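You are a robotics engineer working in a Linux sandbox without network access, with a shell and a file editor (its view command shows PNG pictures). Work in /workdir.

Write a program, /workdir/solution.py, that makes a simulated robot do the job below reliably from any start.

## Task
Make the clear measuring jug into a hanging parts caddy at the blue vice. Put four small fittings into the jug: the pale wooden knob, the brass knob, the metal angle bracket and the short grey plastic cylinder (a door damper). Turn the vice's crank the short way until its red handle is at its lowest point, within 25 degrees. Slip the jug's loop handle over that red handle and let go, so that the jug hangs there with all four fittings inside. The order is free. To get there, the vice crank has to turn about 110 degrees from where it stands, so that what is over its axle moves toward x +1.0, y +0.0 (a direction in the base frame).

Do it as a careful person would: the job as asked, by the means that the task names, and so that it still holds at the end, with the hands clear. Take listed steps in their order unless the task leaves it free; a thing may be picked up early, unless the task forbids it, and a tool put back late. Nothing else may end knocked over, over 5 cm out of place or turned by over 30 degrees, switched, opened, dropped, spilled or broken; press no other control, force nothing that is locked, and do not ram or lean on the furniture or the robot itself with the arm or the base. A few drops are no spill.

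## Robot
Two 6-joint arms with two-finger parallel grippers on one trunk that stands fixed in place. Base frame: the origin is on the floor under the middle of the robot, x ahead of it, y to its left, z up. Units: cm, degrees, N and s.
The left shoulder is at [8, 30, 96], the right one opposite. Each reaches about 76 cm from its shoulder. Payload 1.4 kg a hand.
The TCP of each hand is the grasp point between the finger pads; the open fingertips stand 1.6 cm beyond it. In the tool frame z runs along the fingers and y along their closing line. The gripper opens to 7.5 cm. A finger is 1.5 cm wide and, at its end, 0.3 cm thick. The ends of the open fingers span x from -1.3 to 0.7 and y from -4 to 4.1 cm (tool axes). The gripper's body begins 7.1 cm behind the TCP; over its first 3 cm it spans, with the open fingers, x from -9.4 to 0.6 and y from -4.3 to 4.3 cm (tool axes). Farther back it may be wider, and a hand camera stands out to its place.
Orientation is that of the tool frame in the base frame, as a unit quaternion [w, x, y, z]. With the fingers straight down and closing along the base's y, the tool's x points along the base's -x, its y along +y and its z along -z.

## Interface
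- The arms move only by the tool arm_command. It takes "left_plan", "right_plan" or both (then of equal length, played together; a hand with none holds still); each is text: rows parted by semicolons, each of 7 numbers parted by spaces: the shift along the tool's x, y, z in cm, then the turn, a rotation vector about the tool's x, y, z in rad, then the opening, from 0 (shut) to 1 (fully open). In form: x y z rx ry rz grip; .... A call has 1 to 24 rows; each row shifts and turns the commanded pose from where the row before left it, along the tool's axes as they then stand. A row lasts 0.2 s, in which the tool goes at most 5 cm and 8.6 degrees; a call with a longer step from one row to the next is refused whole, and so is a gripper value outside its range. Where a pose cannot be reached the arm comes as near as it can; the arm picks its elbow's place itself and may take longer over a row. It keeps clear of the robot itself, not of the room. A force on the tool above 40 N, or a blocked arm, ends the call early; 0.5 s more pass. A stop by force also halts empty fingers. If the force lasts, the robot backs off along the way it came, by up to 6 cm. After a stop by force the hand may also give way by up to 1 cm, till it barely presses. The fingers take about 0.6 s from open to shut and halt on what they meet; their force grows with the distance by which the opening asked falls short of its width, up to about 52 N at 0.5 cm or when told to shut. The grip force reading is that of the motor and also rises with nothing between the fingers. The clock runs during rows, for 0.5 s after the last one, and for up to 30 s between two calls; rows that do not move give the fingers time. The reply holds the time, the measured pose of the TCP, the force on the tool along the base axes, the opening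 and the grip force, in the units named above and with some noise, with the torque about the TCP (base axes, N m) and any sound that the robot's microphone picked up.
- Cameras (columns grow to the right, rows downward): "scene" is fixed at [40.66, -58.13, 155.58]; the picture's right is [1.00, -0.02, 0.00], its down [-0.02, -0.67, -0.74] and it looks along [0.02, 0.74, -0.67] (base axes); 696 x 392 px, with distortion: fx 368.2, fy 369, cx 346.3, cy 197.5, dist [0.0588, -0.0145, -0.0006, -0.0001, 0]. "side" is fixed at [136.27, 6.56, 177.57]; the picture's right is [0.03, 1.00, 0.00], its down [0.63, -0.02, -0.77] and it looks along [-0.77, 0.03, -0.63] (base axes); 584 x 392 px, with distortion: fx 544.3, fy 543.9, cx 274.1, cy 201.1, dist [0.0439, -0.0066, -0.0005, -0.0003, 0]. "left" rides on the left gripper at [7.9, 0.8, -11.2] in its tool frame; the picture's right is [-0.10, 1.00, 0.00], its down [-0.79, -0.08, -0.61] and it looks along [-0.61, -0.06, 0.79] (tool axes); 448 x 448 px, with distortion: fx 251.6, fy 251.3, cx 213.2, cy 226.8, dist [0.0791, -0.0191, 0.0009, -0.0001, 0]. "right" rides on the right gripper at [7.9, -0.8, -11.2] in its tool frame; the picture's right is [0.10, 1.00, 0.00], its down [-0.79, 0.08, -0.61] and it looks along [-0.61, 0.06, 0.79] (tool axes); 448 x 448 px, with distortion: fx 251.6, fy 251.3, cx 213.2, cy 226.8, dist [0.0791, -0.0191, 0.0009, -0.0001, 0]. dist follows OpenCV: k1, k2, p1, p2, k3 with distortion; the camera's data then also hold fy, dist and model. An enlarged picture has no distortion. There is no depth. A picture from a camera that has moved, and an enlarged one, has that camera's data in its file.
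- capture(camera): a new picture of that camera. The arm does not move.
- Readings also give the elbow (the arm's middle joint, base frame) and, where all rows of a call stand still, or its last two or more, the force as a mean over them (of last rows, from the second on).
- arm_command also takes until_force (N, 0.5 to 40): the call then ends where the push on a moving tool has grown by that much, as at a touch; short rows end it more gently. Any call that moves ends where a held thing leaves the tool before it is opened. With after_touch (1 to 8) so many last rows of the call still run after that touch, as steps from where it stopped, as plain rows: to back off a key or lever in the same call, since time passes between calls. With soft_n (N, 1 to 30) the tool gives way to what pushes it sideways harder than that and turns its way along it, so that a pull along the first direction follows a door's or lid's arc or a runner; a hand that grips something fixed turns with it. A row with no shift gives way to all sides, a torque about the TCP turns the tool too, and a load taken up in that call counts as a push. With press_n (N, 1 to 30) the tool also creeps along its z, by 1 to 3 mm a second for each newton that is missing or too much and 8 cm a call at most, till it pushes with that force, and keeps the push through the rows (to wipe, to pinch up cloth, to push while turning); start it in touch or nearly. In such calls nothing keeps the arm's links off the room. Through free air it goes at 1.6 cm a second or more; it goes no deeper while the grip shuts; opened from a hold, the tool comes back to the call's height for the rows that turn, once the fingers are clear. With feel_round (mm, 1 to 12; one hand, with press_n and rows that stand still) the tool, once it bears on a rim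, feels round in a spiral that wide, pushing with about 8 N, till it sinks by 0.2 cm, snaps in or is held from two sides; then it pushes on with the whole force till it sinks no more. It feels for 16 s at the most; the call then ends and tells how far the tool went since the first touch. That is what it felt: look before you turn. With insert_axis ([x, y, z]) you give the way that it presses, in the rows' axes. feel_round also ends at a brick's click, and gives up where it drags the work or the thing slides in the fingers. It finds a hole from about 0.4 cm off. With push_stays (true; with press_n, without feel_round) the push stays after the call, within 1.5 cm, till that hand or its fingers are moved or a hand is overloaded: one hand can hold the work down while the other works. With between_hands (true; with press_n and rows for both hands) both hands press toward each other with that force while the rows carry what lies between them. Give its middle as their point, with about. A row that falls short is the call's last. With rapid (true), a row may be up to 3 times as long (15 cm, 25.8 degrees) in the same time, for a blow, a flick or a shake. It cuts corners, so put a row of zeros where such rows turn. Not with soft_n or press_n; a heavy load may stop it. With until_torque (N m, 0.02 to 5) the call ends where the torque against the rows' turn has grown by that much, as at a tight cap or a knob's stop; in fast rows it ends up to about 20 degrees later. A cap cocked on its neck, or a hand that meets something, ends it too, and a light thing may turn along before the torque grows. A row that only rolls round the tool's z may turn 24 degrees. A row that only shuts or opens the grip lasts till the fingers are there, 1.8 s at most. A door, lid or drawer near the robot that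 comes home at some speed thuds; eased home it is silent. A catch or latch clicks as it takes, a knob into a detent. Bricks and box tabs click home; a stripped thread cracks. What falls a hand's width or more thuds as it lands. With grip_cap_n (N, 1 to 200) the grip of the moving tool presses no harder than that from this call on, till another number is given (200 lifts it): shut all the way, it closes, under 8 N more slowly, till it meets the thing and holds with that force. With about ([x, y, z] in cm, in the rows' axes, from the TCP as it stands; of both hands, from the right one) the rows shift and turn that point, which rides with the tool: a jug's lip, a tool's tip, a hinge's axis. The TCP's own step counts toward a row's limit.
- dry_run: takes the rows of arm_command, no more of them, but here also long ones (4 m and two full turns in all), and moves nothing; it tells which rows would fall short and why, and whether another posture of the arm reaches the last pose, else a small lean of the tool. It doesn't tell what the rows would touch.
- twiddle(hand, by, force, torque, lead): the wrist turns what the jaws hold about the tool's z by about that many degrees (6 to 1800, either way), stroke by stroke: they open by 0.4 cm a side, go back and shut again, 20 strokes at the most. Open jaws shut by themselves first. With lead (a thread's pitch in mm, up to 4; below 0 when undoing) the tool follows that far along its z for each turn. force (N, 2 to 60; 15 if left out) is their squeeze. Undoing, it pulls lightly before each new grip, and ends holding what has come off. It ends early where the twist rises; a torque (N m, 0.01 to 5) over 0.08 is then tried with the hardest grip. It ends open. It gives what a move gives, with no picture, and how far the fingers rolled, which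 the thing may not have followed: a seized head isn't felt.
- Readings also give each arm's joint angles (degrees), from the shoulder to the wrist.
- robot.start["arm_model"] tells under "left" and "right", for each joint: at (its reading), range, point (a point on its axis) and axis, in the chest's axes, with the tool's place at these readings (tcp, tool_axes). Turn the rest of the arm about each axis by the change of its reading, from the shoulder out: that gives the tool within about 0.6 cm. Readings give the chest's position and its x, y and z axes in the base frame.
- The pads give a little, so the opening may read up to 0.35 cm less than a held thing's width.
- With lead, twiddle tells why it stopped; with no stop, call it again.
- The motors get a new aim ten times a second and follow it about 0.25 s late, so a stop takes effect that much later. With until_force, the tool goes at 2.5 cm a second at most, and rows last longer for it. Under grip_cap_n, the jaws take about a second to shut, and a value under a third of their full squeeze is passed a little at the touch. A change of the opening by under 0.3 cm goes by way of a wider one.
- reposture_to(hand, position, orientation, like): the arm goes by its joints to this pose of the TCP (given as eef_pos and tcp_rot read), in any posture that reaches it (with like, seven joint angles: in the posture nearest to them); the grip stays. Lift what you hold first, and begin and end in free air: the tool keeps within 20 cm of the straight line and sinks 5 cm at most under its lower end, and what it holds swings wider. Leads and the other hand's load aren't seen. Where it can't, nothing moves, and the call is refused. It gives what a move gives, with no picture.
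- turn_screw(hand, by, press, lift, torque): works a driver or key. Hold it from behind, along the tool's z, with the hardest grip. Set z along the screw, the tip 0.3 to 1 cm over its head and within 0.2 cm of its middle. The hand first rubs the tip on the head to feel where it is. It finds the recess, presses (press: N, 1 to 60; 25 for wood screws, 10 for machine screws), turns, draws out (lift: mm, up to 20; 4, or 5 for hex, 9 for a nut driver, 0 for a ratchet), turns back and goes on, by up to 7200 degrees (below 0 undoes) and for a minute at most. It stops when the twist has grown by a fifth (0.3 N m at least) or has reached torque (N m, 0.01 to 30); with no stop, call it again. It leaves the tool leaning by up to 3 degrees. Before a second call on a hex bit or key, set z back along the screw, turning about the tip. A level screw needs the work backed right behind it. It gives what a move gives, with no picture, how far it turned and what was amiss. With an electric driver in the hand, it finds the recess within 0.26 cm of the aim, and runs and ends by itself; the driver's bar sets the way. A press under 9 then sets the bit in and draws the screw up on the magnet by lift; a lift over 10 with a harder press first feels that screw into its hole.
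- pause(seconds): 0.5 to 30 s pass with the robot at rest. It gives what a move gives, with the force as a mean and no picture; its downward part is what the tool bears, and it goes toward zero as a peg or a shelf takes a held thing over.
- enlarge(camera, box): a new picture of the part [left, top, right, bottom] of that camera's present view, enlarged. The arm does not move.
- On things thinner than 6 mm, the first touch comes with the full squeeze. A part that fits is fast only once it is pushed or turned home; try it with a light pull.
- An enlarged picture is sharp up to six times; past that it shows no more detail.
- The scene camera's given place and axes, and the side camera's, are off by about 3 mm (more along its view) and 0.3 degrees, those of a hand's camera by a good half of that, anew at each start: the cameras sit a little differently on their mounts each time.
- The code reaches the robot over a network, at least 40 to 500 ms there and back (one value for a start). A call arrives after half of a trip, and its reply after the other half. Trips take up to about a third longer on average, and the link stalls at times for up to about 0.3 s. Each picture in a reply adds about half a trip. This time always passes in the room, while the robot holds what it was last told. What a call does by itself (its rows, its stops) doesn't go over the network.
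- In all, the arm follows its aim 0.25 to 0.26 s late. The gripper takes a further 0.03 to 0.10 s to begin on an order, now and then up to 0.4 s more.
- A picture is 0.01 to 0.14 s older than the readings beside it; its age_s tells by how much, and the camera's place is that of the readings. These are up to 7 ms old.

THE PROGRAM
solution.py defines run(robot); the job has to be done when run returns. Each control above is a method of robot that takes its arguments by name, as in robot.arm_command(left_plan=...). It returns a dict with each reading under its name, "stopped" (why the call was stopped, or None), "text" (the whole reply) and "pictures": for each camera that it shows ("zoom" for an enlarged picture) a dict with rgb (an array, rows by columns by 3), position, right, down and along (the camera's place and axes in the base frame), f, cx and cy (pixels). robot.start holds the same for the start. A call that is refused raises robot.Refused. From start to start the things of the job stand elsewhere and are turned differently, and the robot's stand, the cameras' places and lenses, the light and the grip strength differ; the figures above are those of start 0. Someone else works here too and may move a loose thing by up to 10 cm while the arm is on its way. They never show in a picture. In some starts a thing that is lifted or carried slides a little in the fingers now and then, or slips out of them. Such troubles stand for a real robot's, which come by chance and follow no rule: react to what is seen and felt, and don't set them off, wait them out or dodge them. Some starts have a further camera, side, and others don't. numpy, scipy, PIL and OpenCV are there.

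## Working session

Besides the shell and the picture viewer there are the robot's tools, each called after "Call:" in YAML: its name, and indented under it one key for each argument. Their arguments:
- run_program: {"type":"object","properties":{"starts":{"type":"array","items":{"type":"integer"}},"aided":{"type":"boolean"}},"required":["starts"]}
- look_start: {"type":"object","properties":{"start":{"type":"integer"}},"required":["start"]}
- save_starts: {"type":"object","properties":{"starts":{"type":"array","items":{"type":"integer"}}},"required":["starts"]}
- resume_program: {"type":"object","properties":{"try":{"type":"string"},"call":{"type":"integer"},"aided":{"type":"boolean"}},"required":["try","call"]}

Start 0 reads:
t: 0.0
left_eef_pos: [30.7, 29.88, 88.55]
left_tcp_rot: [0.003, 0.003, 1.0, -0.003]
left_contact_force: [-0.3, 0.4, -0.3]
left_moment: [0.02, 0.03, 0.02]
left_opening: 7.49
left_grasp_force: 0.1
left_joint angles: [0.1, 7.8, 0.0, 118.2, 53.6, 89.6, -0.3]
left_elbow: [11.61, 29.99, 122.21]
right_eef_pos: [39.77, -30.06, 88.43]
right_tcp_rot: [0.002, -0.003, 1.0, -0.003]
right_contact_force: [0.4, -0.1, 0.5]
right_moment: [-0.05, 0.0, -0.01]
right_opening: 7.49
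right_grasp_force: 0.2
right_joint angles: [0.1, 26.8, 0.0, 93.3, 59.7, 90.4, -0.3]
right_elbow: [19.92, -29.99, 119.59]
chest position: [0.0, -0.02, 95.99]
chest axes: [[1.0, 0.0, 0.0], [0.0, 1.0, 0.0], [0.0, 0.0, 1.0]]
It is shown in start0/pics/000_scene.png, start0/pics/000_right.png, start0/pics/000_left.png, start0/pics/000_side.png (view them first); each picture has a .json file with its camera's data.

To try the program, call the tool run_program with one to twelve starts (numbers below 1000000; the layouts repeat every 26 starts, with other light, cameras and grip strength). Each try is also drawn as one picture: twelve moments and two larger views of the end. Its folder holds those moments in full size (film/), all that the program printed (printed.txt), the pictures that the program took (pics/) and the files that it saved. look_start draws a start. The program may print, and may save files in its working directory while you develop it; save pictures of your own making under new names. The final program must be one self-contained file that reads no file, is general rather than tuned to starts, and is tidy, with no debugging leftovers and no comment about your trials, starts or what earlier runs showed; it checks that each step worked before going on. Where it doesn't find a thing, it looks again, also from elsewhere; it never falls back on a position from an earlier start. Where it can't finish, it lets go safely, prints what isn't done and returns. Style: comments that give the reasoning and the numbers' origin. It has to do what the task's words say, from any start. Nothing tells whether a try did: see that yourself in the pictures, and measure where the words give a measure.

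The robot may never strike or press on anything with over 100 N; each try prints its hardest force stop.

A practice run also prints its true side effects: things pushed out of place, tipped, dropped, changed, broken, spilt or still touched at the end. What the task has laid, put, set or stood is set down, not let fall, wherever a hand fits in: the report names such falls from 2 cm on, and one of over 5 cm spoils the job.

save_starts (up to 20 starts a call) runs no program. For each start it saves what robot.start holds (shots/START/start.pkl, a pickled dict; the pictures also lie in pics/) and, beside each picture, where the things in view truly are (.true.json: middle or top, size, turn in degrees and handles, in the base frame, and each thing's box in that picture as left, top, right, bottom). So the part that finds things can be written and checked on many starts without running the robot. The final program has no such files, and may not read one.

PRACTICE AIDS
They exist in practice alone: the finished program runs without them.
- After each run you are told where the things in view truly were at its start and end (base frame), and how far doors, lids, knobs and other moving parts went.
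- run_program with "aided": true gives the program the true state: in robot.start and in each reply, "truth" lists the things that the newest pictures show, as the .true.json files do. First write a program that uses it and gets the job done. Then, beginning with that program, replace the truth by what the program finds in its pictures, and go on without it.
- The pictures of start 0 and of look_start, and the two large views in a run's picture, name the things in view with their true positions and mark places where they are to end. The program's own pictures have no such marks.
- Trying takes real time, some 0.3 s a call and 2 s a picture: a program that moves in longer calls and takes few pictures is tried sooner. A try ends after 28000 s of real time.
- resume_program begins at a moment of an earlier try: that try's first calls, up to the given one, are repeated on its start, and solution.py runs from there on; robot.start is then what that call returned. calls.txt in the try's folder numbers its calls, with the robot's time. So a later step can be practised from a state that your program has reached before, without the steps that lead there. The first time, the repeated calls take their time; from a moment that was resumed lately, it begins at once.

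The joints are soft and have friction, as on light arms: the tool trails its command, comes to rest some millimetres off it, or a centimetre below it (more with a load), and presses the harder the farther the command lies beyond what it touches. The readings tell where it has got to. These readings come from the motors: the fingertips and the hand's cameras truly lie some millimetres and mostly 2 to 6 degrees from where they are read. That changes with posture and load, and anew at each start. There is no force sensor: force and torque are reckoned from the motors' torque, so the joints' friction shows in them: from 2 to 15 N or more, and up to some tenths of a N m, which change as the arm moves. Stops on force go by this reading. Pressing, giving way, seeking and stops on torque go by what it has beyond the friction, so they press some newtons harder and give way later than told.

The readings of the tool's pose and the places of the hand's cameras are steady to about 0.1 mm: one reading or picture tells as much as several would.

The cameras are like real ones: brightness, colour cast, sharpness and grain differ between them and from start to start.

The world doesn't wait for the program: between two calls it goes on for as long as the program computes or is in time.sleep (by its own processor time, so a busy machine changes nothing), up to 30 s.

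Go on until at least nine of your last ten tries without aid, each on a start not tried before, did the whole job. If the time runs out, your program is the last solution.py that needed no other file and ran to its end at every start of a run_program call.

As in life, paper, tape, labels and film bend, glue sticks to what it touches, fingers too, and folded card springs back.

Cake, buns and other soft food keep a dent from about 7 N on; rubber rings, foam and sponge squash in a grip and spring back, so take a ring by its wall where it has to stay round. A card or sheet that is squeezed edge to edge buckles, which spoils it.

```bash
cd /workdir; ls -laR . | head -50; cat start0/pics/*.json; nproc; free -g; python3 -V; pip list 2>/dev/null
```

```text
.:
total 16
drwxr-xr-x  4 agent agent 4096 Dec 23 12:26 .
drwxr-xr-x 22 root  root  4096 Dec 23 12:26 ..
drwxr-xr-x  2 agent agent 4096 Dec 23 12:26 pics
drwxr-xr-x  3 agent agent 4096 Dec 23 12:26 start0

./pics:
total 8
drwxr-xr-x 2 agent agent 4096 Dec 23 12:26 .
drwxr-xr-x 4 agent agent 4096 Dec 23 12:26 ..

./start0:
total 12
drwxr-xr-x 3 agent agent 4096 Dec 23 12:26 .
drwxr-xr-x 4 agent agent 4096 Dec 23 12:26 ..
drwxr-xr-x 2 agent agent 4096 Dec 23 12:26 pics

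./start0/pics:
total 1236
drwxr-xr-x 2 agent agent   4096 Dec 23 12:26 .
drwxr-xr-x 3 agent agent   4096 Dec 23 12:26 ..
-rw-r--r-- 1 agent agent    276 Jan  1  1970 000_left.json
-rw-r--r-- 1 agent agent 234375 Jan  1  1970 000_left.png
-rw-r--r-- 1 agent agent    274 Jan  1  1970 000_right.json
-rw-r--r-- 1 agent agent 294880 Jan  1  1970 000_right.png
-rw-r--r-- 1 agent agent    277 Jan  1  1970 000_scene.json
-rw-r--r-- 1 agent agent 373751 Jan  1  1970 000_scene.png
-rw-r--r-- 1 agent agent    275 Jan  1  1970 000_side.json
-rw-r--r-- 1 agent agent 331595 Jan  1  1970 000_side.png
{"position": [22.76, 30.73, 99.74], "right": [0.1035, 0.9946, -0.0072], "down": [0.7812, -0.0768, 0.6195], "along": [0.6156, -0.0698, -0.7849], "f": 251.6, "cx": 213.2, "cy": 226.8, "fy": 251.3, "dist": [0.0791, -0.0191, 0.0009, -0.0001, 0], "model": "radial", "age_s": 0.078}{"position": [31.89, -30.78, 99.61], "right": [-0.1045, 0.9945, -0.0078], "down": [0.7834, 0.0872, 0.6154], "along": [0.6127, 0.0582, -0.7881], "f": 251.6, "cx": 213.2, "cy": 226.8, "fy": 251.3, "dist": [0.0791, -0.0191, 0.0009, -0.0001, 0], "model": "radial", "age_s": 0.1}{"position": [40.66, -58.13, 155.58], "right": [0.9997, -0.0239, 0.0], "down": [-0.0161, -0.6747, -0.7379], "along": [0.0176, 0.7377, -0.6749], "f": 368.2, "cx": 346.3, "cy": 197.5, "fy": 369.0, "dist": [0.0588, -0.0145, -0.0006, -0.0001, 0], "model": "radial", "age_s": 0.089}{"position": [136.27, 6.56, 177.57], "right": [0.0343, 0.9994, 0.0], "down": [0.6343, -0.0217, -0.7728], "along": [-0.7723, 0.0265, -0.6347], "f": 544.3, "cx": 274.1, "cy": 201.1, "fy": 543.9, "dist": [0.0439, -0.0066, -0.0005, -0.0003, 0], "model": "radial", "age_s": 0.081}2
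               total        used        free      shared  buff/cache   available
Mem:               3           0           3           0           0           3
Swap:              0           0           0
Python 3.13.15
```

View /workdir/start0/pics/000_scene.png

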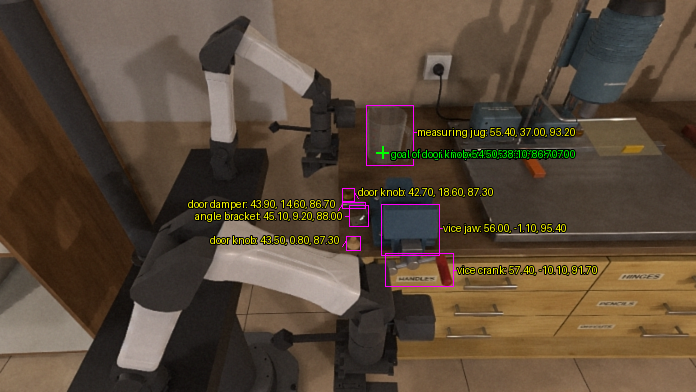

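View /workdir/start0/pics/000_right.png

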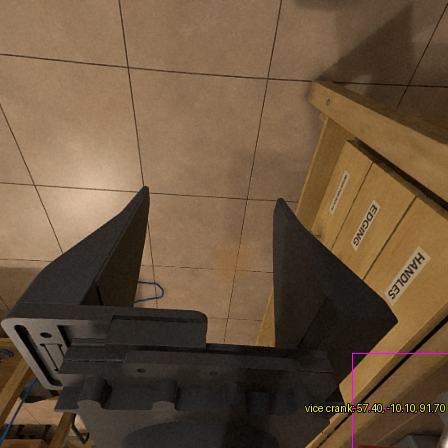

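View /workdir/start0/pics/000_left.png

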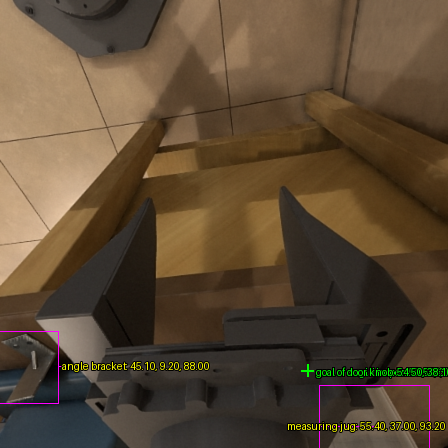

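View /workdir/start0/pics/000_side.png

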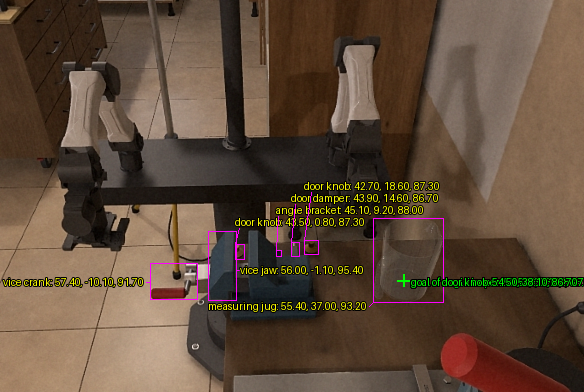

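Call:
save_starts:
  starts: [0,1,2,3,4,5,6,7,8,9,10,11,12,13,14,15,16,17,18,19]

```text
shots/0: start.pkl, pics/000_scene.true.json, pics/000_right.true.json, pics/000_left.true.json, pics/000_side.true.json
shots/1: start.pkl, pics/000_scene.true.json, pics/000_right.true.json, pics/000_left.true.json, pics/000_side.true.json
shots/2: start.pkl, pics/000_scene.true.json, pics/000_right.true.json, pics/000_left.true.json, pics/000_side.true.json
shots/3: start.pkl, pics/000_scene.true.json, pics/000_right.true.json, pics/000_left.true.json, pics/000_side.true.json
shots/4: start.pkl, pics/000_scene.true.json, pics/000_right.true.json, pics/000_left.true.json, pics/000_side.true.json
shots/5: start.pkl, pics/000_scene.true.json, pics/000_right.true.json, pics/000_left.true.json, pics/000_side.true.json
shots/6: start.pkl, pics/000_scene.true.json, pics/000_right.true.json, pics/000_left.true.json, pics/000_side.true.json
shots/7: start.pkl, pics/000_scene.true.json, pics/000_right.true.json, pics/000_left.true.json, pics/000_side.true.json
shots/8: start.pkl, pics/000_scene.true.json, pics/000_right.true.json, pics/000_left.true.json, pics/000_side.true.json
shots/9: start.pkl, pics/000_scene.true.json, pics/000_right.true.json, pics/000_left.true.json, pics/000_side.true.json
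shots/10: start.pkl, pics/000_scene.true.json, pics/000_right.true.json, pics/000_left.true.json, pics/000_side.true.json
shots/11: start.pkl, pics/000_scene.true.json, pics/000_right.true.json, pics/000_left.true.json, pics/000_side.true.json
shots/12: start.pkl, pics/000_scene.true.json, pics/000_right.true.json, pics/000_left.true.json, pics/000_side.true.json
shots/13: start.pkl, pics/000_scene.true.json, pics/000_right.true.json, pics/000_left.true.json, pics/000_side.true.json
shots/14: start.pkl, pics/000_scene.true.json, pics/000_right.true.json, pics/000_left.true.json, pics/000_side.true.json
shots/15: start.pkl, pics/000_scene.true.json, pics/000_right.true.json, pics/000_left.true.json, pics/000_side.true.json
shots/16: start.pkl, pics/000_scene.true.json, pics/000_right.true.json, pics/000_left.true.json, pics/000_side.true.json
shots/17: start.pkl, pics/000_scene.true.json, pics/000_right.true.json, pics/000_left.true.json, pics/000_side.true.json
shots/18: start.pkl, pics/000_scene.true.json, pics/000_right.true.json, pics/000_left.true.json, pics/000_side.true.json
shots/19: start.pkl, pics/000_scene.true.json, pics/000_right.true.json, pics/000_left.true.json, pics/000_side.true.json
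```

Call:
save_starts:
  starts: [20,21,22,23,24,25,26,27,28,29,30,31,32,33,34,35,36,37,38,39]

```text
shots/20: start.pkl, pics/000_scene.true.json, pics/000_right.true.json, pics/000_left.true.json, pics/000_side.true.json
shots/21: start.pkl, pics/000_scene.true.json, pics/000_right.true.json, pics/000_left.true.json, pics/000_side.true.json
shots/22: start.pkl, pics/000_scene.true.json, pics/000_right.true.json, pics/000_left.true.json, pics/000_side.true.json
shots/23: start.pkl, pics/000_scene.true.json, pics/000_right.true.json, pics/000_left.true.json, pics/000_side.true.json
shots/24: start.pkl, pics/000_scene.true.json, pics/000_right.true.json, pics/000_left.true.json, pics/000_side.true.json
shots/25: start.pkl, pics/000_scene.true.json, pics/000_right.true.json, pics/000_left.true.json, pics/000_side.true.json
shots/26: start.pkl, pics/000_scene.true.json, pics/000_right.true.json, pics/000_left.true.json, pics/000_side.true.json
shots/27: start.pkl, pics/000_scene.true.json, pics/000_right.true.json, pics/000_left.true.json, pics/000_side.true.json
shots/28: start.pkl, pics/000_scene.true.json, pics/000_right.true.json, pics/000_left.true.json, pics/000_side.true.json
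shots/29: start.pkl, pics/000_scene.true.json, pics/000_right.true.json, pics/000_left.true.json, pics/000_side.true.json
shots/30: start.pkl, pics/000_scene.true.json, pics/000_right.true.json, pics/000_left.true.json, pics/000_side.true.json
shots/31: start.pkl, pics/000_scene.true.json, pics/000_right.true.json, pics/000_left.true.json, pics/000_side.true.json
shots/32: start.pkl, pics/000_scene.true.json, pics/000_right.true.json, pics/000_left.true.json, pics/000_side.true.json
shots/33: start.pkl, pics/000_scene.true.json, pics/000_right.true.json, pics/000_left.true.json, pics/000_side.true.json
shots/34: start.pkl, pics/000_scene.true.json, pics/000_right.true.json, pics/000_left.true.json, pics/000_side.true.json
shots/35: start.pkl, pics/000_scene.true.json, pics/000_right.true.json, pics/000_left.true.json, pics/000_side.true.json
shots/36: start.pkl, pics/000_scene.true.json, pics/000_right.true.json, pics/000_left.true.json, pics/000_side.true.json
shots/37: start.pkl, pics/000_scene.true.json, pics/000_right.true.json, pics/000_left.true.json, pics/000_side.true.json
shots/38: start.pkl, pics/000_scene.true.json, pics/000_right.true.json, pics/000_left.true.json, pics/000_side.true.json
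shots/39: start.pkl, pics/000_scene.true.json, pics/000_right.true.json, pics/000_left.true.json, pics/000_side.true.json
```

```bash
cd /workdir; ls shots/0 shots/0/pics; cat shots/0/pics/000_scene.true.json; python3 -c "
import pickle
d=pickle.load(open('shots/0/start.pkl','rb'))
for k,v in d.items():
    if k=='pictures':
        for c,p in v.items(): print(c,{a:(b if a!='rgb' else b.shape) for a,b in p.items()})
    else: print(k,':',v)
"; python3 -c "
import numpy,scipy,PIL,cv2;print(numpy.__version__,scipy.__version__,PIL.__version__,cv2.__version__)"; python3 -c "import torch" ; python3 -c "import sklearn"; python3 -c "import matplotlib"; which gcc g++ cc clang; ls /usr/local/lib/python3.13/site-packages
```

```text
shots/0:
pics
start.pkl

shots/0/pics:
000_left.json
000_left.png
000_left.true.json
000_right.json
000_right.png
000_right.true.json
000_scene.json
000_scene.png
000_scene.true.json
000_side.json
000_side.png
000_side.true.json
{"time_s": 0.0, "things": [{"name": "door knob", "centre": [43.5, 0.8, 87.3], "size": [3.4, 3.4, 2.6], "yaw": -16.0, "tilt": 0, "foot_top_z": [86.0, 88.6], "box": [346, 236, 360, 250]}, {"name": "measuring jug", "centre": [55.4, 37.0, 93.2], "size": [17.3, 12.0, 14.5], "yaw": -50.0, "tilt": 0, "foot_top_z": [86.0, 100.5], "handles": [[60.6, 30.8, 94.0]], "box": [366, 105, 413, 165]}, {"name": "angle bracket", "centre": [45.1, 9.2, 88.0], "size": [4.0, 3.0, 4.0], "yaw": -166.0, "tilt": 0, "foot_top_z": [86.0, 90.0], "box": [349, 205, 368, 226]}, {"name": "door damper", "centre": [43.9, 14.6, 86.7], "size": [6.2, 1.6, 1.4], "yaw": -180.0, "tilt": 0, "foot_top_z": [86.0, 87.4], "box": [342, 202, 365, 208]}, {"name": "door knob", "centre": [42.7, 18.6, 87.3], "size": [3.4, 3.4, 2.6], "yaw": 93.0, "tilt": 0, "foot_top_z": [86.0, 88.6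], "box": [342, 188, 354, 201]}, {"name": "vice crank", "centre": [57.4, -10.1, 91.7], "handles": [[61.6, -12.7, 93.3]], "moves": "turns", "axis": [0.0, 1.0, 0.0], "pivot": [56.0, -7.2, 91.2], "now": 70.0, "shut_open": [-900.0, 1350.0], "box": [385, 253, 453, 286]}, {"name": "vice jaw", "centre": [56.0, -1.1, 95.4], "moves": "slides", "axis": [0.0, 1.0, 0.0], "now": 0.16, "shut_open": [-2.0, 3.0], "box": [381, 204, 439, 255]}]}stopped : None
text : t: 0.0
left_eef_pos: [30.7, 29.88, 88.55]
left_tcp_rot: [0.003, 0.003, 1.0, -0.003]
left_contact_force: [-0.3, 0.4, -0.3]
left_moment: [0.02, 0.03, 0.02]
left_opening: 7.49
left_grasp_force: 0.1
left_joint angles: [0.1, 7.8, 0.0, 118.2, 53.6, 89.6, -0.3]
left_elbow: [11.61, 29.99, 122.21]
right_eef_pos: [39.77, -30.06, 88.43]
right_tcp_rot: [0.002, -0.003, 1.0, -0.003]
right_contact_force: [0.4, -0.1, 0.5]
right_moment: [-0.05, 0.0, -0.01]
right_opening: 7.49
right_grasp_force: 0.2
right_joint angles: [0.1, 26.8, 0.0, 93.3, 59.7, 90.4, -0.3]
right_elbow: [19.92, -29.99, 119.59]
chest position: [0.0, -0.02, 95.99]
chest axes: [[1.0, 0.0, 0.0], [0.0, 1.0, 0.0], [0.0, 0.0, 1.0]]
t : 0.0
left_eef_pos : [30.7, 29.88, 88.55]
left_tcp_rot : [0.003, 0.003, 1.0, -0.003]
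left_contact_force : [-0.3, 0.4, -0.3]
left_moment : [0.02, 0.03, 0.02]
left_opening : 7.49
left_grasp_force : 0.1
left_joint angles : [0.1, 7.8, 0.0, 118.2, 53.6, 89.6, -0.3]
left_elbow : [11.61, 29.99, 122.21]
right_eef_pos : [39.77, -30.06, 88.43]
right_tcp_rot : [0.002, -0.003, 1.0, -0.003]
right_contact_force : [0.4, -0.1, 0.5]
right_moment : [-0.05, 0.0, -0.01]
right_opening : 7.49
right_grasp_force : 0.2
right_joint angles : [0.1, 26.8, 0.0, 93.3, 59.7, 90.4, -0.3]
right_elbow : [19.92, -29.99, 119.59]
chest position : [0.0, -0.02, 95.99]
chest axes : [[1.0, 0.0, 0.0], [0.0, 1.0, 0.0], [0.0, 0.0, 1.0]]
scene {'position': array([ 40.66, -58.13, 155.58]), 'right': array([ 0.9997, -0.0239,  0.    ]), 'down': array([-0.0161, -0.6747, -0.7379]), 'along': array([ 0.0176,  0.7377, -0.6749]), 'f': 368.2, 'cx': 346.3, 'cy': 197.5, 'fy': 369.0, 'dist': array([ 0.0588, -0.0145, -0.0006, -0.0001,  0.    ]), 'model': 'radial', 'age_s': 0.089, 'rgb': (392, 696, 3)}
right {'position': array([ 31.89, -30.78,  99.61]), 'right': array([-0.1045,  0.9945, -0.0078]), 'down': array([0.7834, 0.0872, 0.6154]), 'along': array([ 0.6127,  0.0582, -0.7881]), 'f': 251.6, 'cx': 213.2, 'cy': 226.8, 'fy': 251.3, 'dist': array([ 0.0791, -0.0191,  0.0009, -0.0001,  0.    ]), 'model': 'radial', 'age_s': 0.1, 'rgb': (448, 448, 3)}
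left {'position': array([22.76, 30.73, 99.74]), 'right': array([ 0.1035,  0.9946, -0.0072]), 'down': array([ 0.7812, -0.0768,  0.6195]), 'along': array([ 0.6156, -0.0698, -0.7849]), 'f': 251.6, 'cx': 213.2, 'cy': 226.8, 'fy': 251.3, 'dist': array([ 0.0791, -0.0191,  0.0009, -0.0001,  0.    ]), 'model': 'radial', 'age_s': 0.078, 'rgb': (448, 448, 3)}
side {'position': array([136.27,   6.56, 177.57]), 'right': array([0.0343, 0.9994, 0.    ]), 'down': array([ 0.6343, -0.0217, -0.7728]), 'along': array([-0.7723,  0.0265, -0.6347]), 'f': 544.3, 'cx': 274.1, 'cy': 201.1, 'fy': 543.9, 'dist': array([ 0.0439, -0.0066, -0.0005, -0.0003,  0.    ]), 'model': 'radial', 'age_s': 0.081, 'rgb': (392, 584, 3)}
arm_model : {'left': {'at': [0.07, 7.76, 0.0, 118.23, 53.57, 89.56, -0.28], 'range': [[-148.0, 173.0], [-88.0, 118.0], [0.0, 0.0], [2.0, 175.0], [-88.0, 88.0], [2.0, 178.0], [-118.0, 118.0]], 'point': [[6.0, 30.0, -4.09], [8.0, 30.0, 0.0], [8.0, 30.0, 0.0], [11.57, 29.99, 26.16], [34.92, 29.96, 16.62], [38.92, 29.96, 9.25], [35.0, 29.94, 5.69]], 'axis': [[0.0, 0.0, -1.0], [0.0012, 1.0, 0.0], [0.0, 0.0, 0.0], [0.0012, 1.0, 0.0], [0.0012, 1.0, 0.0], [1.0, -0.0012, 0.0076], [-0.0076, 0.0077, 0.9999]], 'slides': [False, False, False, False, False, False, False], 'tcp': [30.7, 29.87, -7.45], 'tool_axes': [[-1.0, 0.0061, -0.0077], [0.0062, 1.0, -0.0076], [0.0076, -0.0077, -0.9999]]}, 'right': {'at': [0.11, 26.79, 0.0, 93.26, 59.72, 90.39, -0.27], 'range': [[-148.0, 173.0], [-88.0, 118.0], [0.0, 0.0], [2.0, 175.0], [-88.0, 88.0], [2.0, 178.0], [-118.0, 118.0]], 'point': [[6.0, -30.0, -4.09], [8.0, -29.99, 0.0], [8.0, -29.99, 0.0], [19.9, -29.97, 23.57], [44.11, -29.92, 16.49], [48.09, -29.92, 9.11], [44.15, -29.95, 5.56]], 'axis': [[0.0, 0.0, 1.0], [-0.002, 1.0, 0.0], [0.0, 0.0, 0.0], [-0.002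, 1.0, 0.0], [-0.002, 1.0, 0.0], [-1.0, -0.002, -0.004], [0.004, -0.0068, -1.0]], 'slides': [False, False, False, False, False, False, False], 'tcp': [39.81, -30.07, -7.56], 'tool_axes': [[-1.0, -0.0066, -0.004], [-0.0066, 1.0, -0.0068], [0.004, -0.0068, -1.0]]}}
2.3.5 1.16.1 12.3.0 4.12.0Traceback (most recent call last):
  File "<string>", line 1, in <module>
    import torch
ModuleNotFoundError: No module named 'torch'
Traceback (most recent call last):
  File "<string>", line 1, in <module>
    import sklearn
ModuleNotFoundError: No module named 'sklearn'
Traceback (most recent call last):
  File "<string>", line 1, in <module>
    import matplotlib
ModuleNotFoundError: No module named 'matplotlib'
which: no gcc in (/usr/local/sbin:/usr/local/bin:/usr/sbin:/usr/bin:/sbin:/bin)
which: no g++ in (/usr/local/sbin:/usr/local/bin:/usr/sbin:/usr/bin:/sbin:/bin)
which: no cc in (/usr/local/sbin:/usr/local/bin:/usr/sbin:/usr/bin:/sbin:/bin)
which: no clang in (/usr/local/sbin:/usr/local/bin:/usr/sbin:/usr/bin:/sbin:/bin)
```

```bash
cd /workdir; cat > summ.py <<'E'
import pickle,json,sys,glob,numpy as np
for s in range(40):
    d=pickle.load(open(f'shots/{s}/start.pkl','rb'))
    T={}
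    for c in ['scene','side','left','right']:
        try:
            th=json.load(open(f'shots/{s}/pics/000_{c}.true.json'))['things']
        except Exception as e: continue
        for t in th:
            T[(t['name'],tuple(t['centre']))]=t
    print('---',s,list(d['pictures']),'L',d['left_eef_pos'],'R',d['right_eef_pos'],'chest',d['chest position'], 'scene',d['pictures']['scene']['position'],round(d['pictures']['scene']['f']))
    if s<28:
      print('   ',' | '.join(f"{t['name'].split()[-1]} {t['centre']} {t.get('yaw',t.get('now'))}"+(f" sz{t['size']}" if s<3 and 'size' in t else '')+(f" h{t['handles']}" if 'handles' in t else '')+(f" piv{t['pivot']} ax{t['axis']}" if 'pivot' in t else '') for t in sorted(T.values(),key=lambda t:t['name'])))
E
python3 summ.py
```

```text
--- 0 ['scene', 'right', 'left', 'side'] L [30.7, 29.88, 88.55] R [39.77, -30.06, 88.43] chest [0.0, -0.02, 95.99] scene [ 40.66 -58.13 155.58] 368
    bracket [45.1, 9.2, 88.0] -166.0 sz[4.0, 3.0, 4.0] | damper [43.9, 14.6, 86.7] -180.0 sz[6.2, 1.6, 1.4] | knob [43.5, 0.8, 87.3] -16.0 sz[3.4, 3.4, 2.6] | knob [42.7, 18.6, 87.3] 93.0 sz[3.4, 3.4, 2.6] | jug [55.4, 37.0, 93.2] -50.0 sz[17.3, 12.0, 14.5] h[[60.6, 30.8, 94.0]] | crank [57.4, -10.1, 91.7] 70.0 h[[61.6, -12.7, 93.3]] piv[56.0, -7.2, 91.2] ax[0.0, 1.0, 0.0] | jaw [56.0, -1.1, 95.4] 0.16
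--- 1 ['scene', 'right', 'left', 'side'] L [39.92, 30.28, 88.63] R [39.84, -30.05, 88.45] chest [0.0, 0.01, 96.01] scene [106.53  12.7  171.12] 515
    bracket [49.8, 15.4, 88.0] 122.0 sz[4.0, 3.0, 4.0] | damper [48.9, 19.9, 86.7] -180.0 sz[6.2, 1.6, 1.4] | knob [50.5, 6.3, 87.3] -99.0 sz[3.4, 3.4, 2.6] | knob [61.4, 27.0, 87.3] -66.0 sz[3.4, 3.4, 2.6] | jug [59.7, 48.4, 93.2] 75.0 sz[17.3, 12.0, 14.5] h[[61.8, 56.2, 94.0]] | crank [62.4, -5.1, 91.7] 70.0 h[[66.6, -7.7, 93.3]] piv[61.0, -2.2, 91.2] ax[0.0, 1.0, 0.0] | jaw [61.0, 3.9, 95.4] 0.16
--- 2 ['scene', 'right', 'left', 'side'] L [39.87, 30.07, 88.53] R [39.43, -30.09, 88.45] chest [-0.0, -0.0, 95.99] scene [ 40.61 -78.8  185.93] 515
    bracket [47.9, 14.6, 88.0] -43.0 sz[4.0, 3.0, 4.0] | damper [48.3, 24.7, 86.7] -118.0 sz[6.2, 1.6, 1.4] | knob [47.8, 7.0, 87.3] 4.0 sz[3.4, 3.4, 2.6] | knob [56.1, 25.8, 87.3] 170.0 sz[3.4, 3.4, 2.6] | jug [60.1, 40.2, 93.2] 26.0 sz[17.3, 12.0, 14.5] h[[67.3, 43.7, 94.0]] | crank [62.4, -5.1, 91.7] 70.0 h[[66.6, -7.7, 93.3]] piv[61.0, -2.2, 91.2] ax[0.0, 1.0, 0.0] | jaw [61.0, 3.9, 95.4] 0.16
--- 3 ['scene', 'right', 'left', 'side'] L [39.69, 30.32, 88.47] R [39.84, -30.25, 88.43] chest [-0.0, -0.01, 95.99] scene [170.05   4.33 191.71] 515
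    bracket [42.9, 9.6, 88.0] -29.0 | damper [43.9, 15.3, 86.7] -180.0 | knob [46.0, 3.5, 87.3] 73.0 | knob [43.5, 20.1, 87.3] 90.0 | jug [57.3, 27.8, 93.2] -115.0 h[[53.9, 20.5, 94.0]] | crank [57.4, -10.1, 91.7] 70.0 h[[61.6, -12.7, 93.3]] piv[56.0, -7.2, 91.2] ax[0.0, 1.0, 0.0] | jaw [56.0, -1.1, 95.4] 0.16
--- 4 ['scene', 'right', 'left', 'side'] L [18.61, 62.43, 88.71] R [39.8, -30.27, 88.44] chest [0.02, 0.0, 96.01] scene [  8.11  81.32 180.8 ] 422
    bracket [39.0, 55.5, 88.0] -4.0 | damper [38.4, 47.4, 86.7] -112.0 | knob [41.8, 39.7, 87.3] -34.0 | knob [48.5, 58.3, 87.3] 76.0 | jug [44.8, 71.2, 93.2] 22.0 h[[52.2, 74.2, 94.0]] | crank [52.4, 24.9, 91.7] 70.0 h[[56.6, 22.3, 93.3]] piv[51.0, 27.8, 91.2] ax[0.0, 1.0, 0.0] | jaw [51.0, 33.9, 95.4] 0.16
--- 5 ['scene', 'right', 'left', 'side'] L [39.7, 30.0, 88.57] R [39.68, -30.08, 88.43] chest [-0.01, -0.0, 96.01] scene [ 41.69 -44.14 169.28] 404
    bracket [51.3, 12.1, 88.0] 73.0 | handle [70.3, 22.0, 69.5] 33.0 | damper [50.0, 16.7, 86.7] -180.0 | knob [49.6, 6.0, 87.3] 90.0 | knob [49.6, 21.5, 87.3] 90.0 | jug [65.3, 33.5, 93.2] 15.0 h[[73.1, 35.6, 94.0]] | crank [62.4, -5.1, 91.7] 70.0 h[[66.6, -7.7, 93.3]] piv[61.0, -2.2, 91.2] ax[0.0, 1.0, 0.0] | jaw [61.0, 3.9, 95.4] 0.16
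--- 6 ['scene', 'right', 'left', 'side'] L [18.64, 62.46, 88.82] R [39.57, -30.01, 88.46] chest [0.01, 0.0, 96.01] scene [103.15  44.69 176.21] 515
    bracket [39.0, 46.4, 88.0] 90.0 | damper [40.1, 51.9, 86.7] 178.0 | knob [41.5, 35.9, 87.3] 57.0 | knob [38.5, 56.4, 87.3] 90.0 | jug [52.9, 65.9, 93.2] -139.0 h[[46.9, 60.6, 94.0]] | crank [52.4, 24.9, 91.7] 70.0 h[[56.6, 22.3, 93.3]] piv[51.0, 27.8, 91.2] ax[0.0, 1.0, 0.0] | jaw [51.0, 33.9, 95.4] 0.16
--- 7 ['scene', 'right', 'left', 'side'] L [30.44, 29.98, 88.48] R [39.79, -30.07, 88.46] chest [-0.01, -0.01, 96.01] scene [ 78.53 -67.45 186.43] 515
    bracket [43.6, 6.7, 88.0] -133.0 | damper [45.3, 11.7, 86.7] -180.0 | knob [44.9, 1.0, 87.3] 90.0 | knob [45.6, 17.8, 87.3] 7.0 | jug [52.4, 31.7, 93.2] -123.0 h[[48.0, 25.0, 94.0]] | crank [57.4, -10.1, 91.7] 70.0 h[[61.6, -12.7, 93.3]] piv[56.0, -7.2, 91.2] ax[0.0, 1.0, 0.0] | jaw [56.0, -1.1, 95.4] 0.16
--- 8 ['scene', 'right', 'left', 'side'] L [39.83, 29.91, 88.62] R [39.82, -29.83, 88.48] chest [-0.01, 0.0, 95.98] scene [118.61 -16.43 201.17] 515
    bracket [48.0, -3.5, 88.0] -74.0 | damper [48.9, 1.0, 86.7] -180.0 | knob [48.1, -14.3, 87.3] -165.0 | knob [48.5, 5.8, 87.3] 90.0 | jug [56.0, 25.9, 93.2] -71.0 h[[58.6, 18.3, 94.0]] | crank [62.4, -25.1, 91.7] 70.0 h[[66.6, -27.7, 93.3]] piv[61.0, -22.2, 91.2] ax[0.0, 1.0, 0.0] | jaw [61.0, -16.1, 95.4] 0.16
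--- 9 ['scene', 'right', 'left', 'side'] L [30.7, 30.04, 88.48] R [39.84, -29.93, 88.44] chest [-0.0, 0.01, 95.99] scene [ 99.3   19.36 164.48] 515
    bracket [45.7, 11.2, 88.0] 160.0 | handle [65.3, 17.0, 69.5] 33.0 | damper [43.9, 15.7, 86.7] -180.0 | knob [41.9, 1.9, 87.3] 139.0 | knob [48.9, 21.8, 87.3] 66.0 | jug [49.7, 39.9, 93.2] -59.0 h[[53.9, 33.0, 94.0]] | crank [57.4, -10.1, 91.7] 70.0 h[[61.6, -12.7, 93.3]] piv[56.0, -7.2, 91.2] ax[0.0, 1.0, 0.0] | jaw [56.0, -1.1, 95.4] 0.16
--- 10 ['scene', 'right', 'left', 'side'] L [39.73, 29.85, 88.55] R [39.73, -30.03, 88.45] chest [0.0, 0.01, 96.01] scene [107.75  23.46 160.34] 515
    bracket [50.3, 17.8, 88.0] 40.0 | damper [48.9, 22.5, 86.7] -180.0 | knob [46.8, 11.9, 87.3] 74.0 | knob [58.2, 25.9, 87.3] -57.0 | jug [58.6, 39.7, 93.2] -73.0 h[[61.0, 32.0, 94.0]] | crank [62.4, -5.1, 91.7] 70.0 h[[66.6, -7.7, 93.3]] piv[61.0, -2.2, 91.2] ax[0.0, 1.0, 0.0] | jaw [61.0, 3.9, 95.4] 0.16
--- 11 ['scene', 'right', 'left', 'side'] L [39.61, 29.76, 88.57] R [39.78, -30.11, 88.45] chest [0.0, 0.0, 96.0] scene [104.53  14.15 162.7 ] 515
    bracket [49.0, 5.5, 88.0] 90.0 | handle [70.3, 12.0, 69.5] 33.0 | damper [54.8, 15.7, 86.7] -174.0 | knob [51.1, -4.5, 87.3] 167.0 | knob [48.1, 10.5, 87.3] -178.0 | jug [59.5, 28.2, 93.2] 162.0 h[[51.9, 30.7, 94.0]] | crank [62.4, -15.1, 91.7] 70.0 h[[66.6, -17.7, 93.3]] piv[61.0, -12.2, 91.2] ax[0.0, 1.0, 0.0] | jaw [61.0, -6.1, 95.4] 0.16
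--- 12 ['scene', 'right', 'left', 'side'] L [39.66, 30.3, 88.54] R [39.74, -29.77, 88.43] chest [-0.0, -0.01, 96.02] scene [100.41   6.74 167.6 ] 511
    bracket [48.2, 16.2, 88.0] -48.0 | damper [48.9, 21.3, 86.7] -180.0 | knob [50.2, 7.5, 87.3] -64.0 | knob [47.7, 26.9, 87.3] -42.0 | jug [60.8, 34.7, 93.2] -64.0 h[[64.3, 27.4, 94.0]] | crank [62.4, -5.1, 91.7] 70.0 h[[66.6, -7.7, 93.3]] piv[61.0, -2.2, 91.2] ax[0.0, 1.0, 0.0] | jaw [61.0, 3.9, 95.4] 0.16
--- 13 ['scene', 'right', 'left', 'side'] L [30.53, 30.02, 88.5] R [39.64, -30.01, 88.46] chest [0.0, 0.0, 96.0] scene [  2.93  97.99 176.75] 412
    bracket [34.8, 57.1, 88.0] 169.0 | damper [43.3, 65.9, 86.7] -166.0 | knob [36.2, 45.9, 87.3] 17.0 | knob [33.5, 66.5, 87.3] 90.0 | jug [36.9, 80.2, 93.2] 107.0 h[[34.6, 87.9, 94.0]] | crank [47.4, 34.9, 91.7] 70.0 h[[51.6, 32.3, 93.3]] piv[46.0, 37.8, 91.2] ax[0.0, 1.0, 0.0] | jaw [46.0, 43.9, 95.4] 0.16
--- 14 ['scene', 'right', 'left', 'side'] L [39.68, 29.97, 89.66] R [39.76, -29.98, 88.43] chest [-0.0, 0.01, 95.99] scene [104.82  16.46 164.16] 515
    bracket [49.5, 14.0, 88.0] -97.0 | handle [70.3, 22.0, 69.5] 33.0 | damper [48.9, 19.7, 86.7] -180.0 | knob [50.6, 8.1, 87.3] 1.0 | knob [48.5, 23.6, 87.3] -172.0 | jug [61.1, 38.2, 93.2] -4.0 h[[69.1, 37.6, 94.0]] | crank [62.4, -5.1, 91.7] 70.0 h[[66.6, -7.7, 93.3]] piv[61.0, -2.2, 91.2] ax[0.0, 1.0, 0.0] | jaw [61.0, 3.9, 95.4] 0.16
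--- 15 ['scene', 'right', 'left', 'side'] L [30.48, 30.01, 88.65] R [39.75, -30.36, 88.41] chest [-0.0, 0.0, 95.99] scene [ 48.17 -65.61 152.05] 365
    bracket [47.9, 8.1, 88.0] 131.0 | damper [55.6, 15.1, 86.7] 3.0 | knob [48.5, 0.1, 87.3] 14.0 | knob [53.3, 19.8, 87.3] 130.0 | jug [55.1, 35.9, 93.2] 59.0 h[[59.2, 42.7, 94.0]] | crank [62.4, -15.1, 91.7] 70.0 h[[66.6, -17.7, 93.3]] piv[61.0, -12.2, 91.2] ax[0.0, 1.0, 0.0] | jaw [61.0, -6.1, 95.4] 0.16
--- 16 ['scene', 'right', 'left', 'side'] L [39.72, 29.97, 88.55] R [39.74, -30.24, 88.42] chest [-0.01, -0.01, 96.0] scene [ 49.18  67.77 162.63] 481
    bracket [55.6, 14.3, 88.0] -73.0 | handle [73.8, 16.2, 69.5] -134.0 | damper [58.5, 17.6, 86.7] 135.0 | knob [51.4, 9.3, 87.3] 119.0 | knob [61.6, 21.3, 87.3] 45.0 | jug [75.3, 25.5, 93.2] -56.0 h[[79.9, 18.9, 94.0]] | crank [51.1, -8.8, 91.7] 70.0 h[[52.3, -13.7, 93.3]] piv[52.2, -5.8, 91.2] ax[0.71, 0.71, 0.0] | jaw [56.5, -1.5, 95.4] 0.16
--- 17 ['scene', 'right', 'left', 'side'] L [39.85, 29.96, 88.49] R [39.76, -30.07, 88.46] chest [0.02, -0.02, 95.99] scene [102.25  -1.75 168.52] 510
    bracket [49.0, 14.0, 88.0] 90.0 | damper [48.9, 19.2, 86.7] -180.0 | knob [50.2, 8.6, 87.3] 112.0 | knob [48.5, 24.0, 87.3] 90.0 | jug [66.7, 36.9, 93.2] -3.0 h[[74.7, 36.6, 94.0]] | crank [62.4, -5.1, 91.7] 70.0 h[[66.6, -7.7, 93.3]] piv[61.0, -2.2, 91.2] ax[0.0, 1.0, 0.0] | jaw [61.0, 3.9, 95.4] 0.16
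--- 18 ['scene', 'right', 'left', 'side'] L [30.59, 30.03, 88.58] R [39.81, -30.11, 88.45] chest [0.02, 0.0, 96.02] scene [107.23  17.19 159.74] 515
    bracket [50.5, 22.4, 88.0] -72.0 | damper [42.3, 16.2, 86.7] -159.0 | knob [46.5, 0.9, 87.3] 84.0 | knob [43.5, 21.0, 87.3] 90.0 | jug [47.6, 42.4, 93.2] 157.0 h[[40.2, 45.5, 94.0]] | crank [57.4, -10.1, 91.7] 70.0 h[[61.6, -12.7, 93.3]] piv[56.0, -7.2, 91.2] ax[0.0, 1.0, 0.0] | jaw [56.0, -1.1, 95.4] 0.16
--- 19 ['scene', 'right', 'left', 'side'] L [39.89, 29.72, 88.56] R [39.84, -29.93, 88.44] chest [-0.01, -0.01, 96.0] scene [102.72  10.15 163.1 ] 481
    bracket [49.0, 14.5, 88.0] 90.0 | damper [48.9, 19.7, 86.7] -180.0 | knob [51.0, 6.2, 87.3] -52.0 | knob [48.5, 24.5, 87.3] 90.0 | jug [65.1, 28.6, 93.2] -9.0 h[[73.1, 27.4, 94.0]] | crank [62.4, -5.1, 91.7] 70.0 h[[66.6, -7.7, 93.3]] piv[61.0, -2.2, 91.2] ax[0.0, 1.0, 0.0] | jaw [61.0, 3.9, 95.4] 0.16
--- 20 ['scene', 'right', 'left', 'side'] L [39.93, 30.08, 88.52] R [39.87, -29.96, 88.45] chest [-0.01, -0.0, 96.01] scene [ 55.45 -46.4  168.88] 372
    bracket [48.4, 18.9, 88.0] -125.0 | damper [51.6, 23.9, 86.7] -180.0 | knob [50.7, 10.8, 87.3] 165.0 | knob [57.1, 30.7, 87.3] -117.0 | jug [62.9, 43.3, 93.2] 11.0 h[[70.8, 44.9, 94.0]] | crank [62.4, -5.1, 91.7] 70.0 h[[66.6, -7.7, 93.3]] piv[61.0, -2.2, 91.2] ax[0.0, 1.0, 0.0] | jaw [61.0, 3.9, 95.4] 0.16
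--- 21 ['scene', 'right', 'left', 'side'] L [39.75, 29.95, 88.5] R [39.81, -30.09, 88.45] chest [0.01, 0.01, 96.0] scene [114.6   49.02 196.85] 515
    bracket [49.6, 15.3, 88.0] 5.0 | damper [52.5, 22.2, 86.7] -91.0 | knob [50.2, 10.6, 87.3] -179.0 | knob [57.2, 27.3, 87.3] 60.0 | jug [61.1, 40.3, 93.2] -153.0 h[[54.0, 36.7, 94.0]] | crank [62.4, -5.1, 91.7] 70.0 h[[66.6, -7.7, 93.3]] piv[61.0, -2.2, 91.2] ax[0.0, 1.0, 0.0] | jaw [61.0, 3.9, 95.4] 0.16
--- 22 ['scene', 'right', 'left', 'side'] L [39.62, 30.3, 88.86] R [39.82, -29.97, 88.47] chest [-0.01, 0.01, 96.0] scene [122.52  51.03 185.32] 515
    bracket [49.0, 14.7, 88.0] 90.0 | damper [52.0, 23.9, 86.7] -110.0 | knob [49.8, 9.2, 87.3] 65.0 | knob [48.2, 31.8, 87.3] 54.0 | jug [60.3, 38.1, 93.2] -85.0 h[[61.0, 30.1, 94.0]] | crank [62.4, -5.1, 91.7] 70.0 h[[66.6, -7.7, 93.3]] piv[61.0, -2.2, 91.2] ax[0.0, 1.0, 0.0] | jaw [61.0, 3.9, 95.4] 0.16
--- 23 ['scene', 'right', 'left', 'side'] L [39.9, 29.88, 88.51] R [39.8, -29.97, 88.43] chest [0.01, -0.01, 96.0] scene [147.85  15.59 168.46] 515
    bracket [48.3, 15.4, 88.0] 73.0 | damper [48.9, 20.7, 86.7] -180.0 | knob [50.4, 6.6, 87.3] 165.0 | knob [48.5, 25.5, 87.3] 90.0 | jug [54.9, 40.8, 93.2] 149.0 h[[48.0, 45.0, 94.0]] | crank [62.4, -5.1, 91.7] 70.0 h[[66.6, -7.7, 93.3]] piv[61.0, -2.2, 91.2] ax[0.0, 1.0, 0.0] | jaw [61.0, 3.9, 95.4] 0.16
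--- 24 ['scene', 'right', 'left', 'side'] L [39.68, 29.96, 88.51] R [39.74, -29.96, 88.42] chest [0.01, -0.0, 96.0] scene [ 99.68   4.38 163.42] 511
    bracket [46.2, 9.0, 88.0] -110.0 | damper [45.0, 14.8, 86.7] -174.0 | knob [43.4, 1.3, 87.3] 153.0 | knob [45.7, 31.4, 87.3] -157.0 | jug [60.7, 29.9, 93.2] 57.0 h[[65.0, 36.7, 94.0]] | crank [57.4, -10.1, 91.7] 70.0 h[[61.6, -12.7, 93.3]] piv[56.0, -7.2, 91.2] ax[0.0, 1.0, 0.0] | jaw [56.0, -1.1, 95.4] 0.16
--- 25 ['scene', 'right', 'left', 'side'] L [39.33, 29.95, 89.22] R [39.65, -30.07, 88.44] chest [-0.02, -0.01, 96.01] scene [ 58.47 -87.79 175.16] 515
    bracket [49.0, 15.3, 88.0] 90.0 | damper [47.3, 20.4, 86.7] -168.0 | knob [50.1, 7.0, 87.3] 17.0 | knob [48.5, 25.3, 87.3] 90.0 | jug [66.5, 29.1, 93.2] -10.0 h[[74.4, 27.7, 94.0]] | crank [62.4, -5.1, 91.7] 70.0 h[[66.6, -7.7, 93.3]] piv[61.0, -2.2, 91.2] ax[0.0, 1.0, 0.0] | jaw [61.0, 3.9, 95.4] 0.16
--- 26 ['scene', 'right', 'left', 'side'] L [30.69, 30.28, 88.55] R [39.8, -29.73, 88.44] chest [-0.01, -0.0, 96.03] scene [125.43 -70.4  213.97] 515
    bracket [45.1, 9.2, 88.0] -166.0 | damper [43.9, 14.6, 86.7] -180.0 | knob [43.5, 0.8, 87.3] -16.0 | knob [42.7, 18.6, 87.3] 93.0 | jug [55.4, 37.0, 93.2] -50.0 h[[60.6, 30.8, 94.0]] | crank [57.4, -10.1, 91.7] 70.0 h[[61.6, -12.7, 93.3]] piv[56.0, -7.2, 91.2] ax[0.0, 1.0, 0.0] | jaw [56.0, -1.1, 95.4] 0.16
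--- 27 ['scene', 'right', 'left', 'side'] L [39.91, 29.99, 88.58] R [39.85, -29.95, 88.45] chest [0.01, -0.01, 95.99] scene [150.69  18.84 173.8 ] 515
    bracket [49.8, 15.4, 88.0] 122.0 | damper [48.9, 19.9, 86.7] -180.0 | knob [50.5, 6.3, 87.3] -99.0 | knob [61.4, 27.0, 87.3] -66.0 | jug [59.7, 48.4, 93.2] 75.0 h[[61.8, 56.2, 94.0]] | crank [62.4, -5.1, 91.7] 70.0 h[[66.6, -7.7, 93.3]] piv[61.0, -2.2, 91.2] ax[0.0, 1.0, 0.0] | jaw [61.0, 3.9, 95.4] 0.16
--- 28 ['scene', 'right', 'left', 'side'] L [39.86, 30.1, 88.48] R [39.39, -30.28, 88.45] chest [-0.0, 0.01, 96.01] scene [ 99.86  51.92 156.83] 515
--- 29 ['scene', 'right', 'left', 'side'] L [39.67, 29.78, 88.45] R [39.83, -30.05, 88.44] chest [0.0, 0.02, 96.01] scene [103.29   6.57 155.24] 515
--- 30 ['scene', 'right', 'left', 'side'] L [18.63, 62.47, 88.74] R [39.76, -30.01, 88.47] chest [-0.01, 0.0, 95.98] scene [ 83.02  85.22 169.7 ] 515
--- 31 ['scene', 'right', 'left', 'side'] L [39.68, 30.06, 88.51] R [39.7, -30.16, 88.42] chest [-0.01, 0.0, 95.99] scene [ 20.23 -39.4  166.58] 463
--- 32 ['scene', 'right', 'left', 'side'] L [18.66, 62.45, 88.74] R [39.6, -30.05, 88.47] chest [-0.01, -0.02, 96.0] scene [ 19.31  82.5  178.66] 441
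--- 33 ['scene', 'right', 'left', 'side'] L [30.49, 29.79, 88.49] R [39.82, -29.93, 88.45] chest [-0.0, -0.01, 95.99] scene [ 96.08  18.3  163.02] 515
--- 34 ['scene', 'right', 'left', 'side'] L [39.87, 29.95, 88.6] R [39.81, -30.29, 88.45] chest [-0.01, 0.01, 96.0] scene [109.05   0.72 164.35] 515
--- 35 ['scene', 'right', 'left', 'side'] L [30.72, 29.8, 88.53] R [39.82, -30.04, 88.46] chest [-0.01, -0.0, 95.99] scene [ 98.31  19.51 165.46] 515
--- 36 ['scene', 'right', 'left', 'side'] L [39.75, 29.94, 88.53] R [39.75, -30.1, 88.43] chest [-0.02, -0.01, 96.0] scene [119.88  27.23 196.49] 515
--- 37 ['scene', 'right', 'left', 'side'] L [39.62, 30.09, 88.6] R [39.77, -30.28, 88.47] chest [-0.0, -0.01, 96.0] scene [ 56.88 -60.55 156.5 ] 364
--- 38 ['scene', 'right', 'left', 'side'] L [39.6, 29.88, 88.5] R [39.72, -29.95, 88.45] chest [-0.02, 0.02, 96.01] scene [149.42  -2.53 163.16] 515
--- 39 ['scene', 'right', 'left', 'side'] L [30.58, 29.97, 88.46] R [39.68, -30.29, 88.45] chest [0.0, 0.01, 96.0] scene [-31.29  88.9  159.72] 515
```

```bash
cd /workdir; mkdir -p v; cat > mont.py <<'E'
import sys,cv2,numpy as np
def mont(files,out,cols=3,size=None,labels=None):
    ims=[cv2.imread(f) if isinstance(f,str) else f for f in files]
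    if size: ims=[cv2.resize(i,(size,int(i.shape[0]*size/i.shape[1])),interpolation=cv2.INTER_AREA if size<i.shape[1] else cv2.INTER_CUBIC) for i in ims]
    w=max(i.shape[1] for i in ims);h=max(i.shape[0] for i in ims)
    rows=(len(ims)+cols-1)//cols
    M=np.zeros((rows*h,cols*w,3),np.uint8)
    for k,i in enumerate(ims):
        r,c=divmod(k,cols)
        M[r*h:r*h+i.shape[0],c*w:c*w+i.shape[1]]=i
        lab=labels[k] if labels else (files[k][-28:] if isinstance(files[k],str) else '')
        cv2.putText(M,str(lab),(c*w+4,r*h+14),cv2.FONT_HERSHEY_SIMPLEX,0.45,(0,255,255),1)
    cv2.imwrite(out,M)
if __name__=='__main__':
    mont(sys.argv[4:],sys.argv[1],int(sys.argv[2]),int(sys.argv[3]) or None)
E
python3 - <<'E'
from mont import *
mont([f'shots/{s}/pics/000_scene.png' for s in range(0,12)],'v/a.png',3)
mont([f'shots/{s}/pics/000_scene.png' for s in range(12,24)],'v/b.png',3)
mont([f'shots/{s}/pics/000_side.png' for s in range(0,12)],'v/c.png',3)
E
```

```text
(no output)
```

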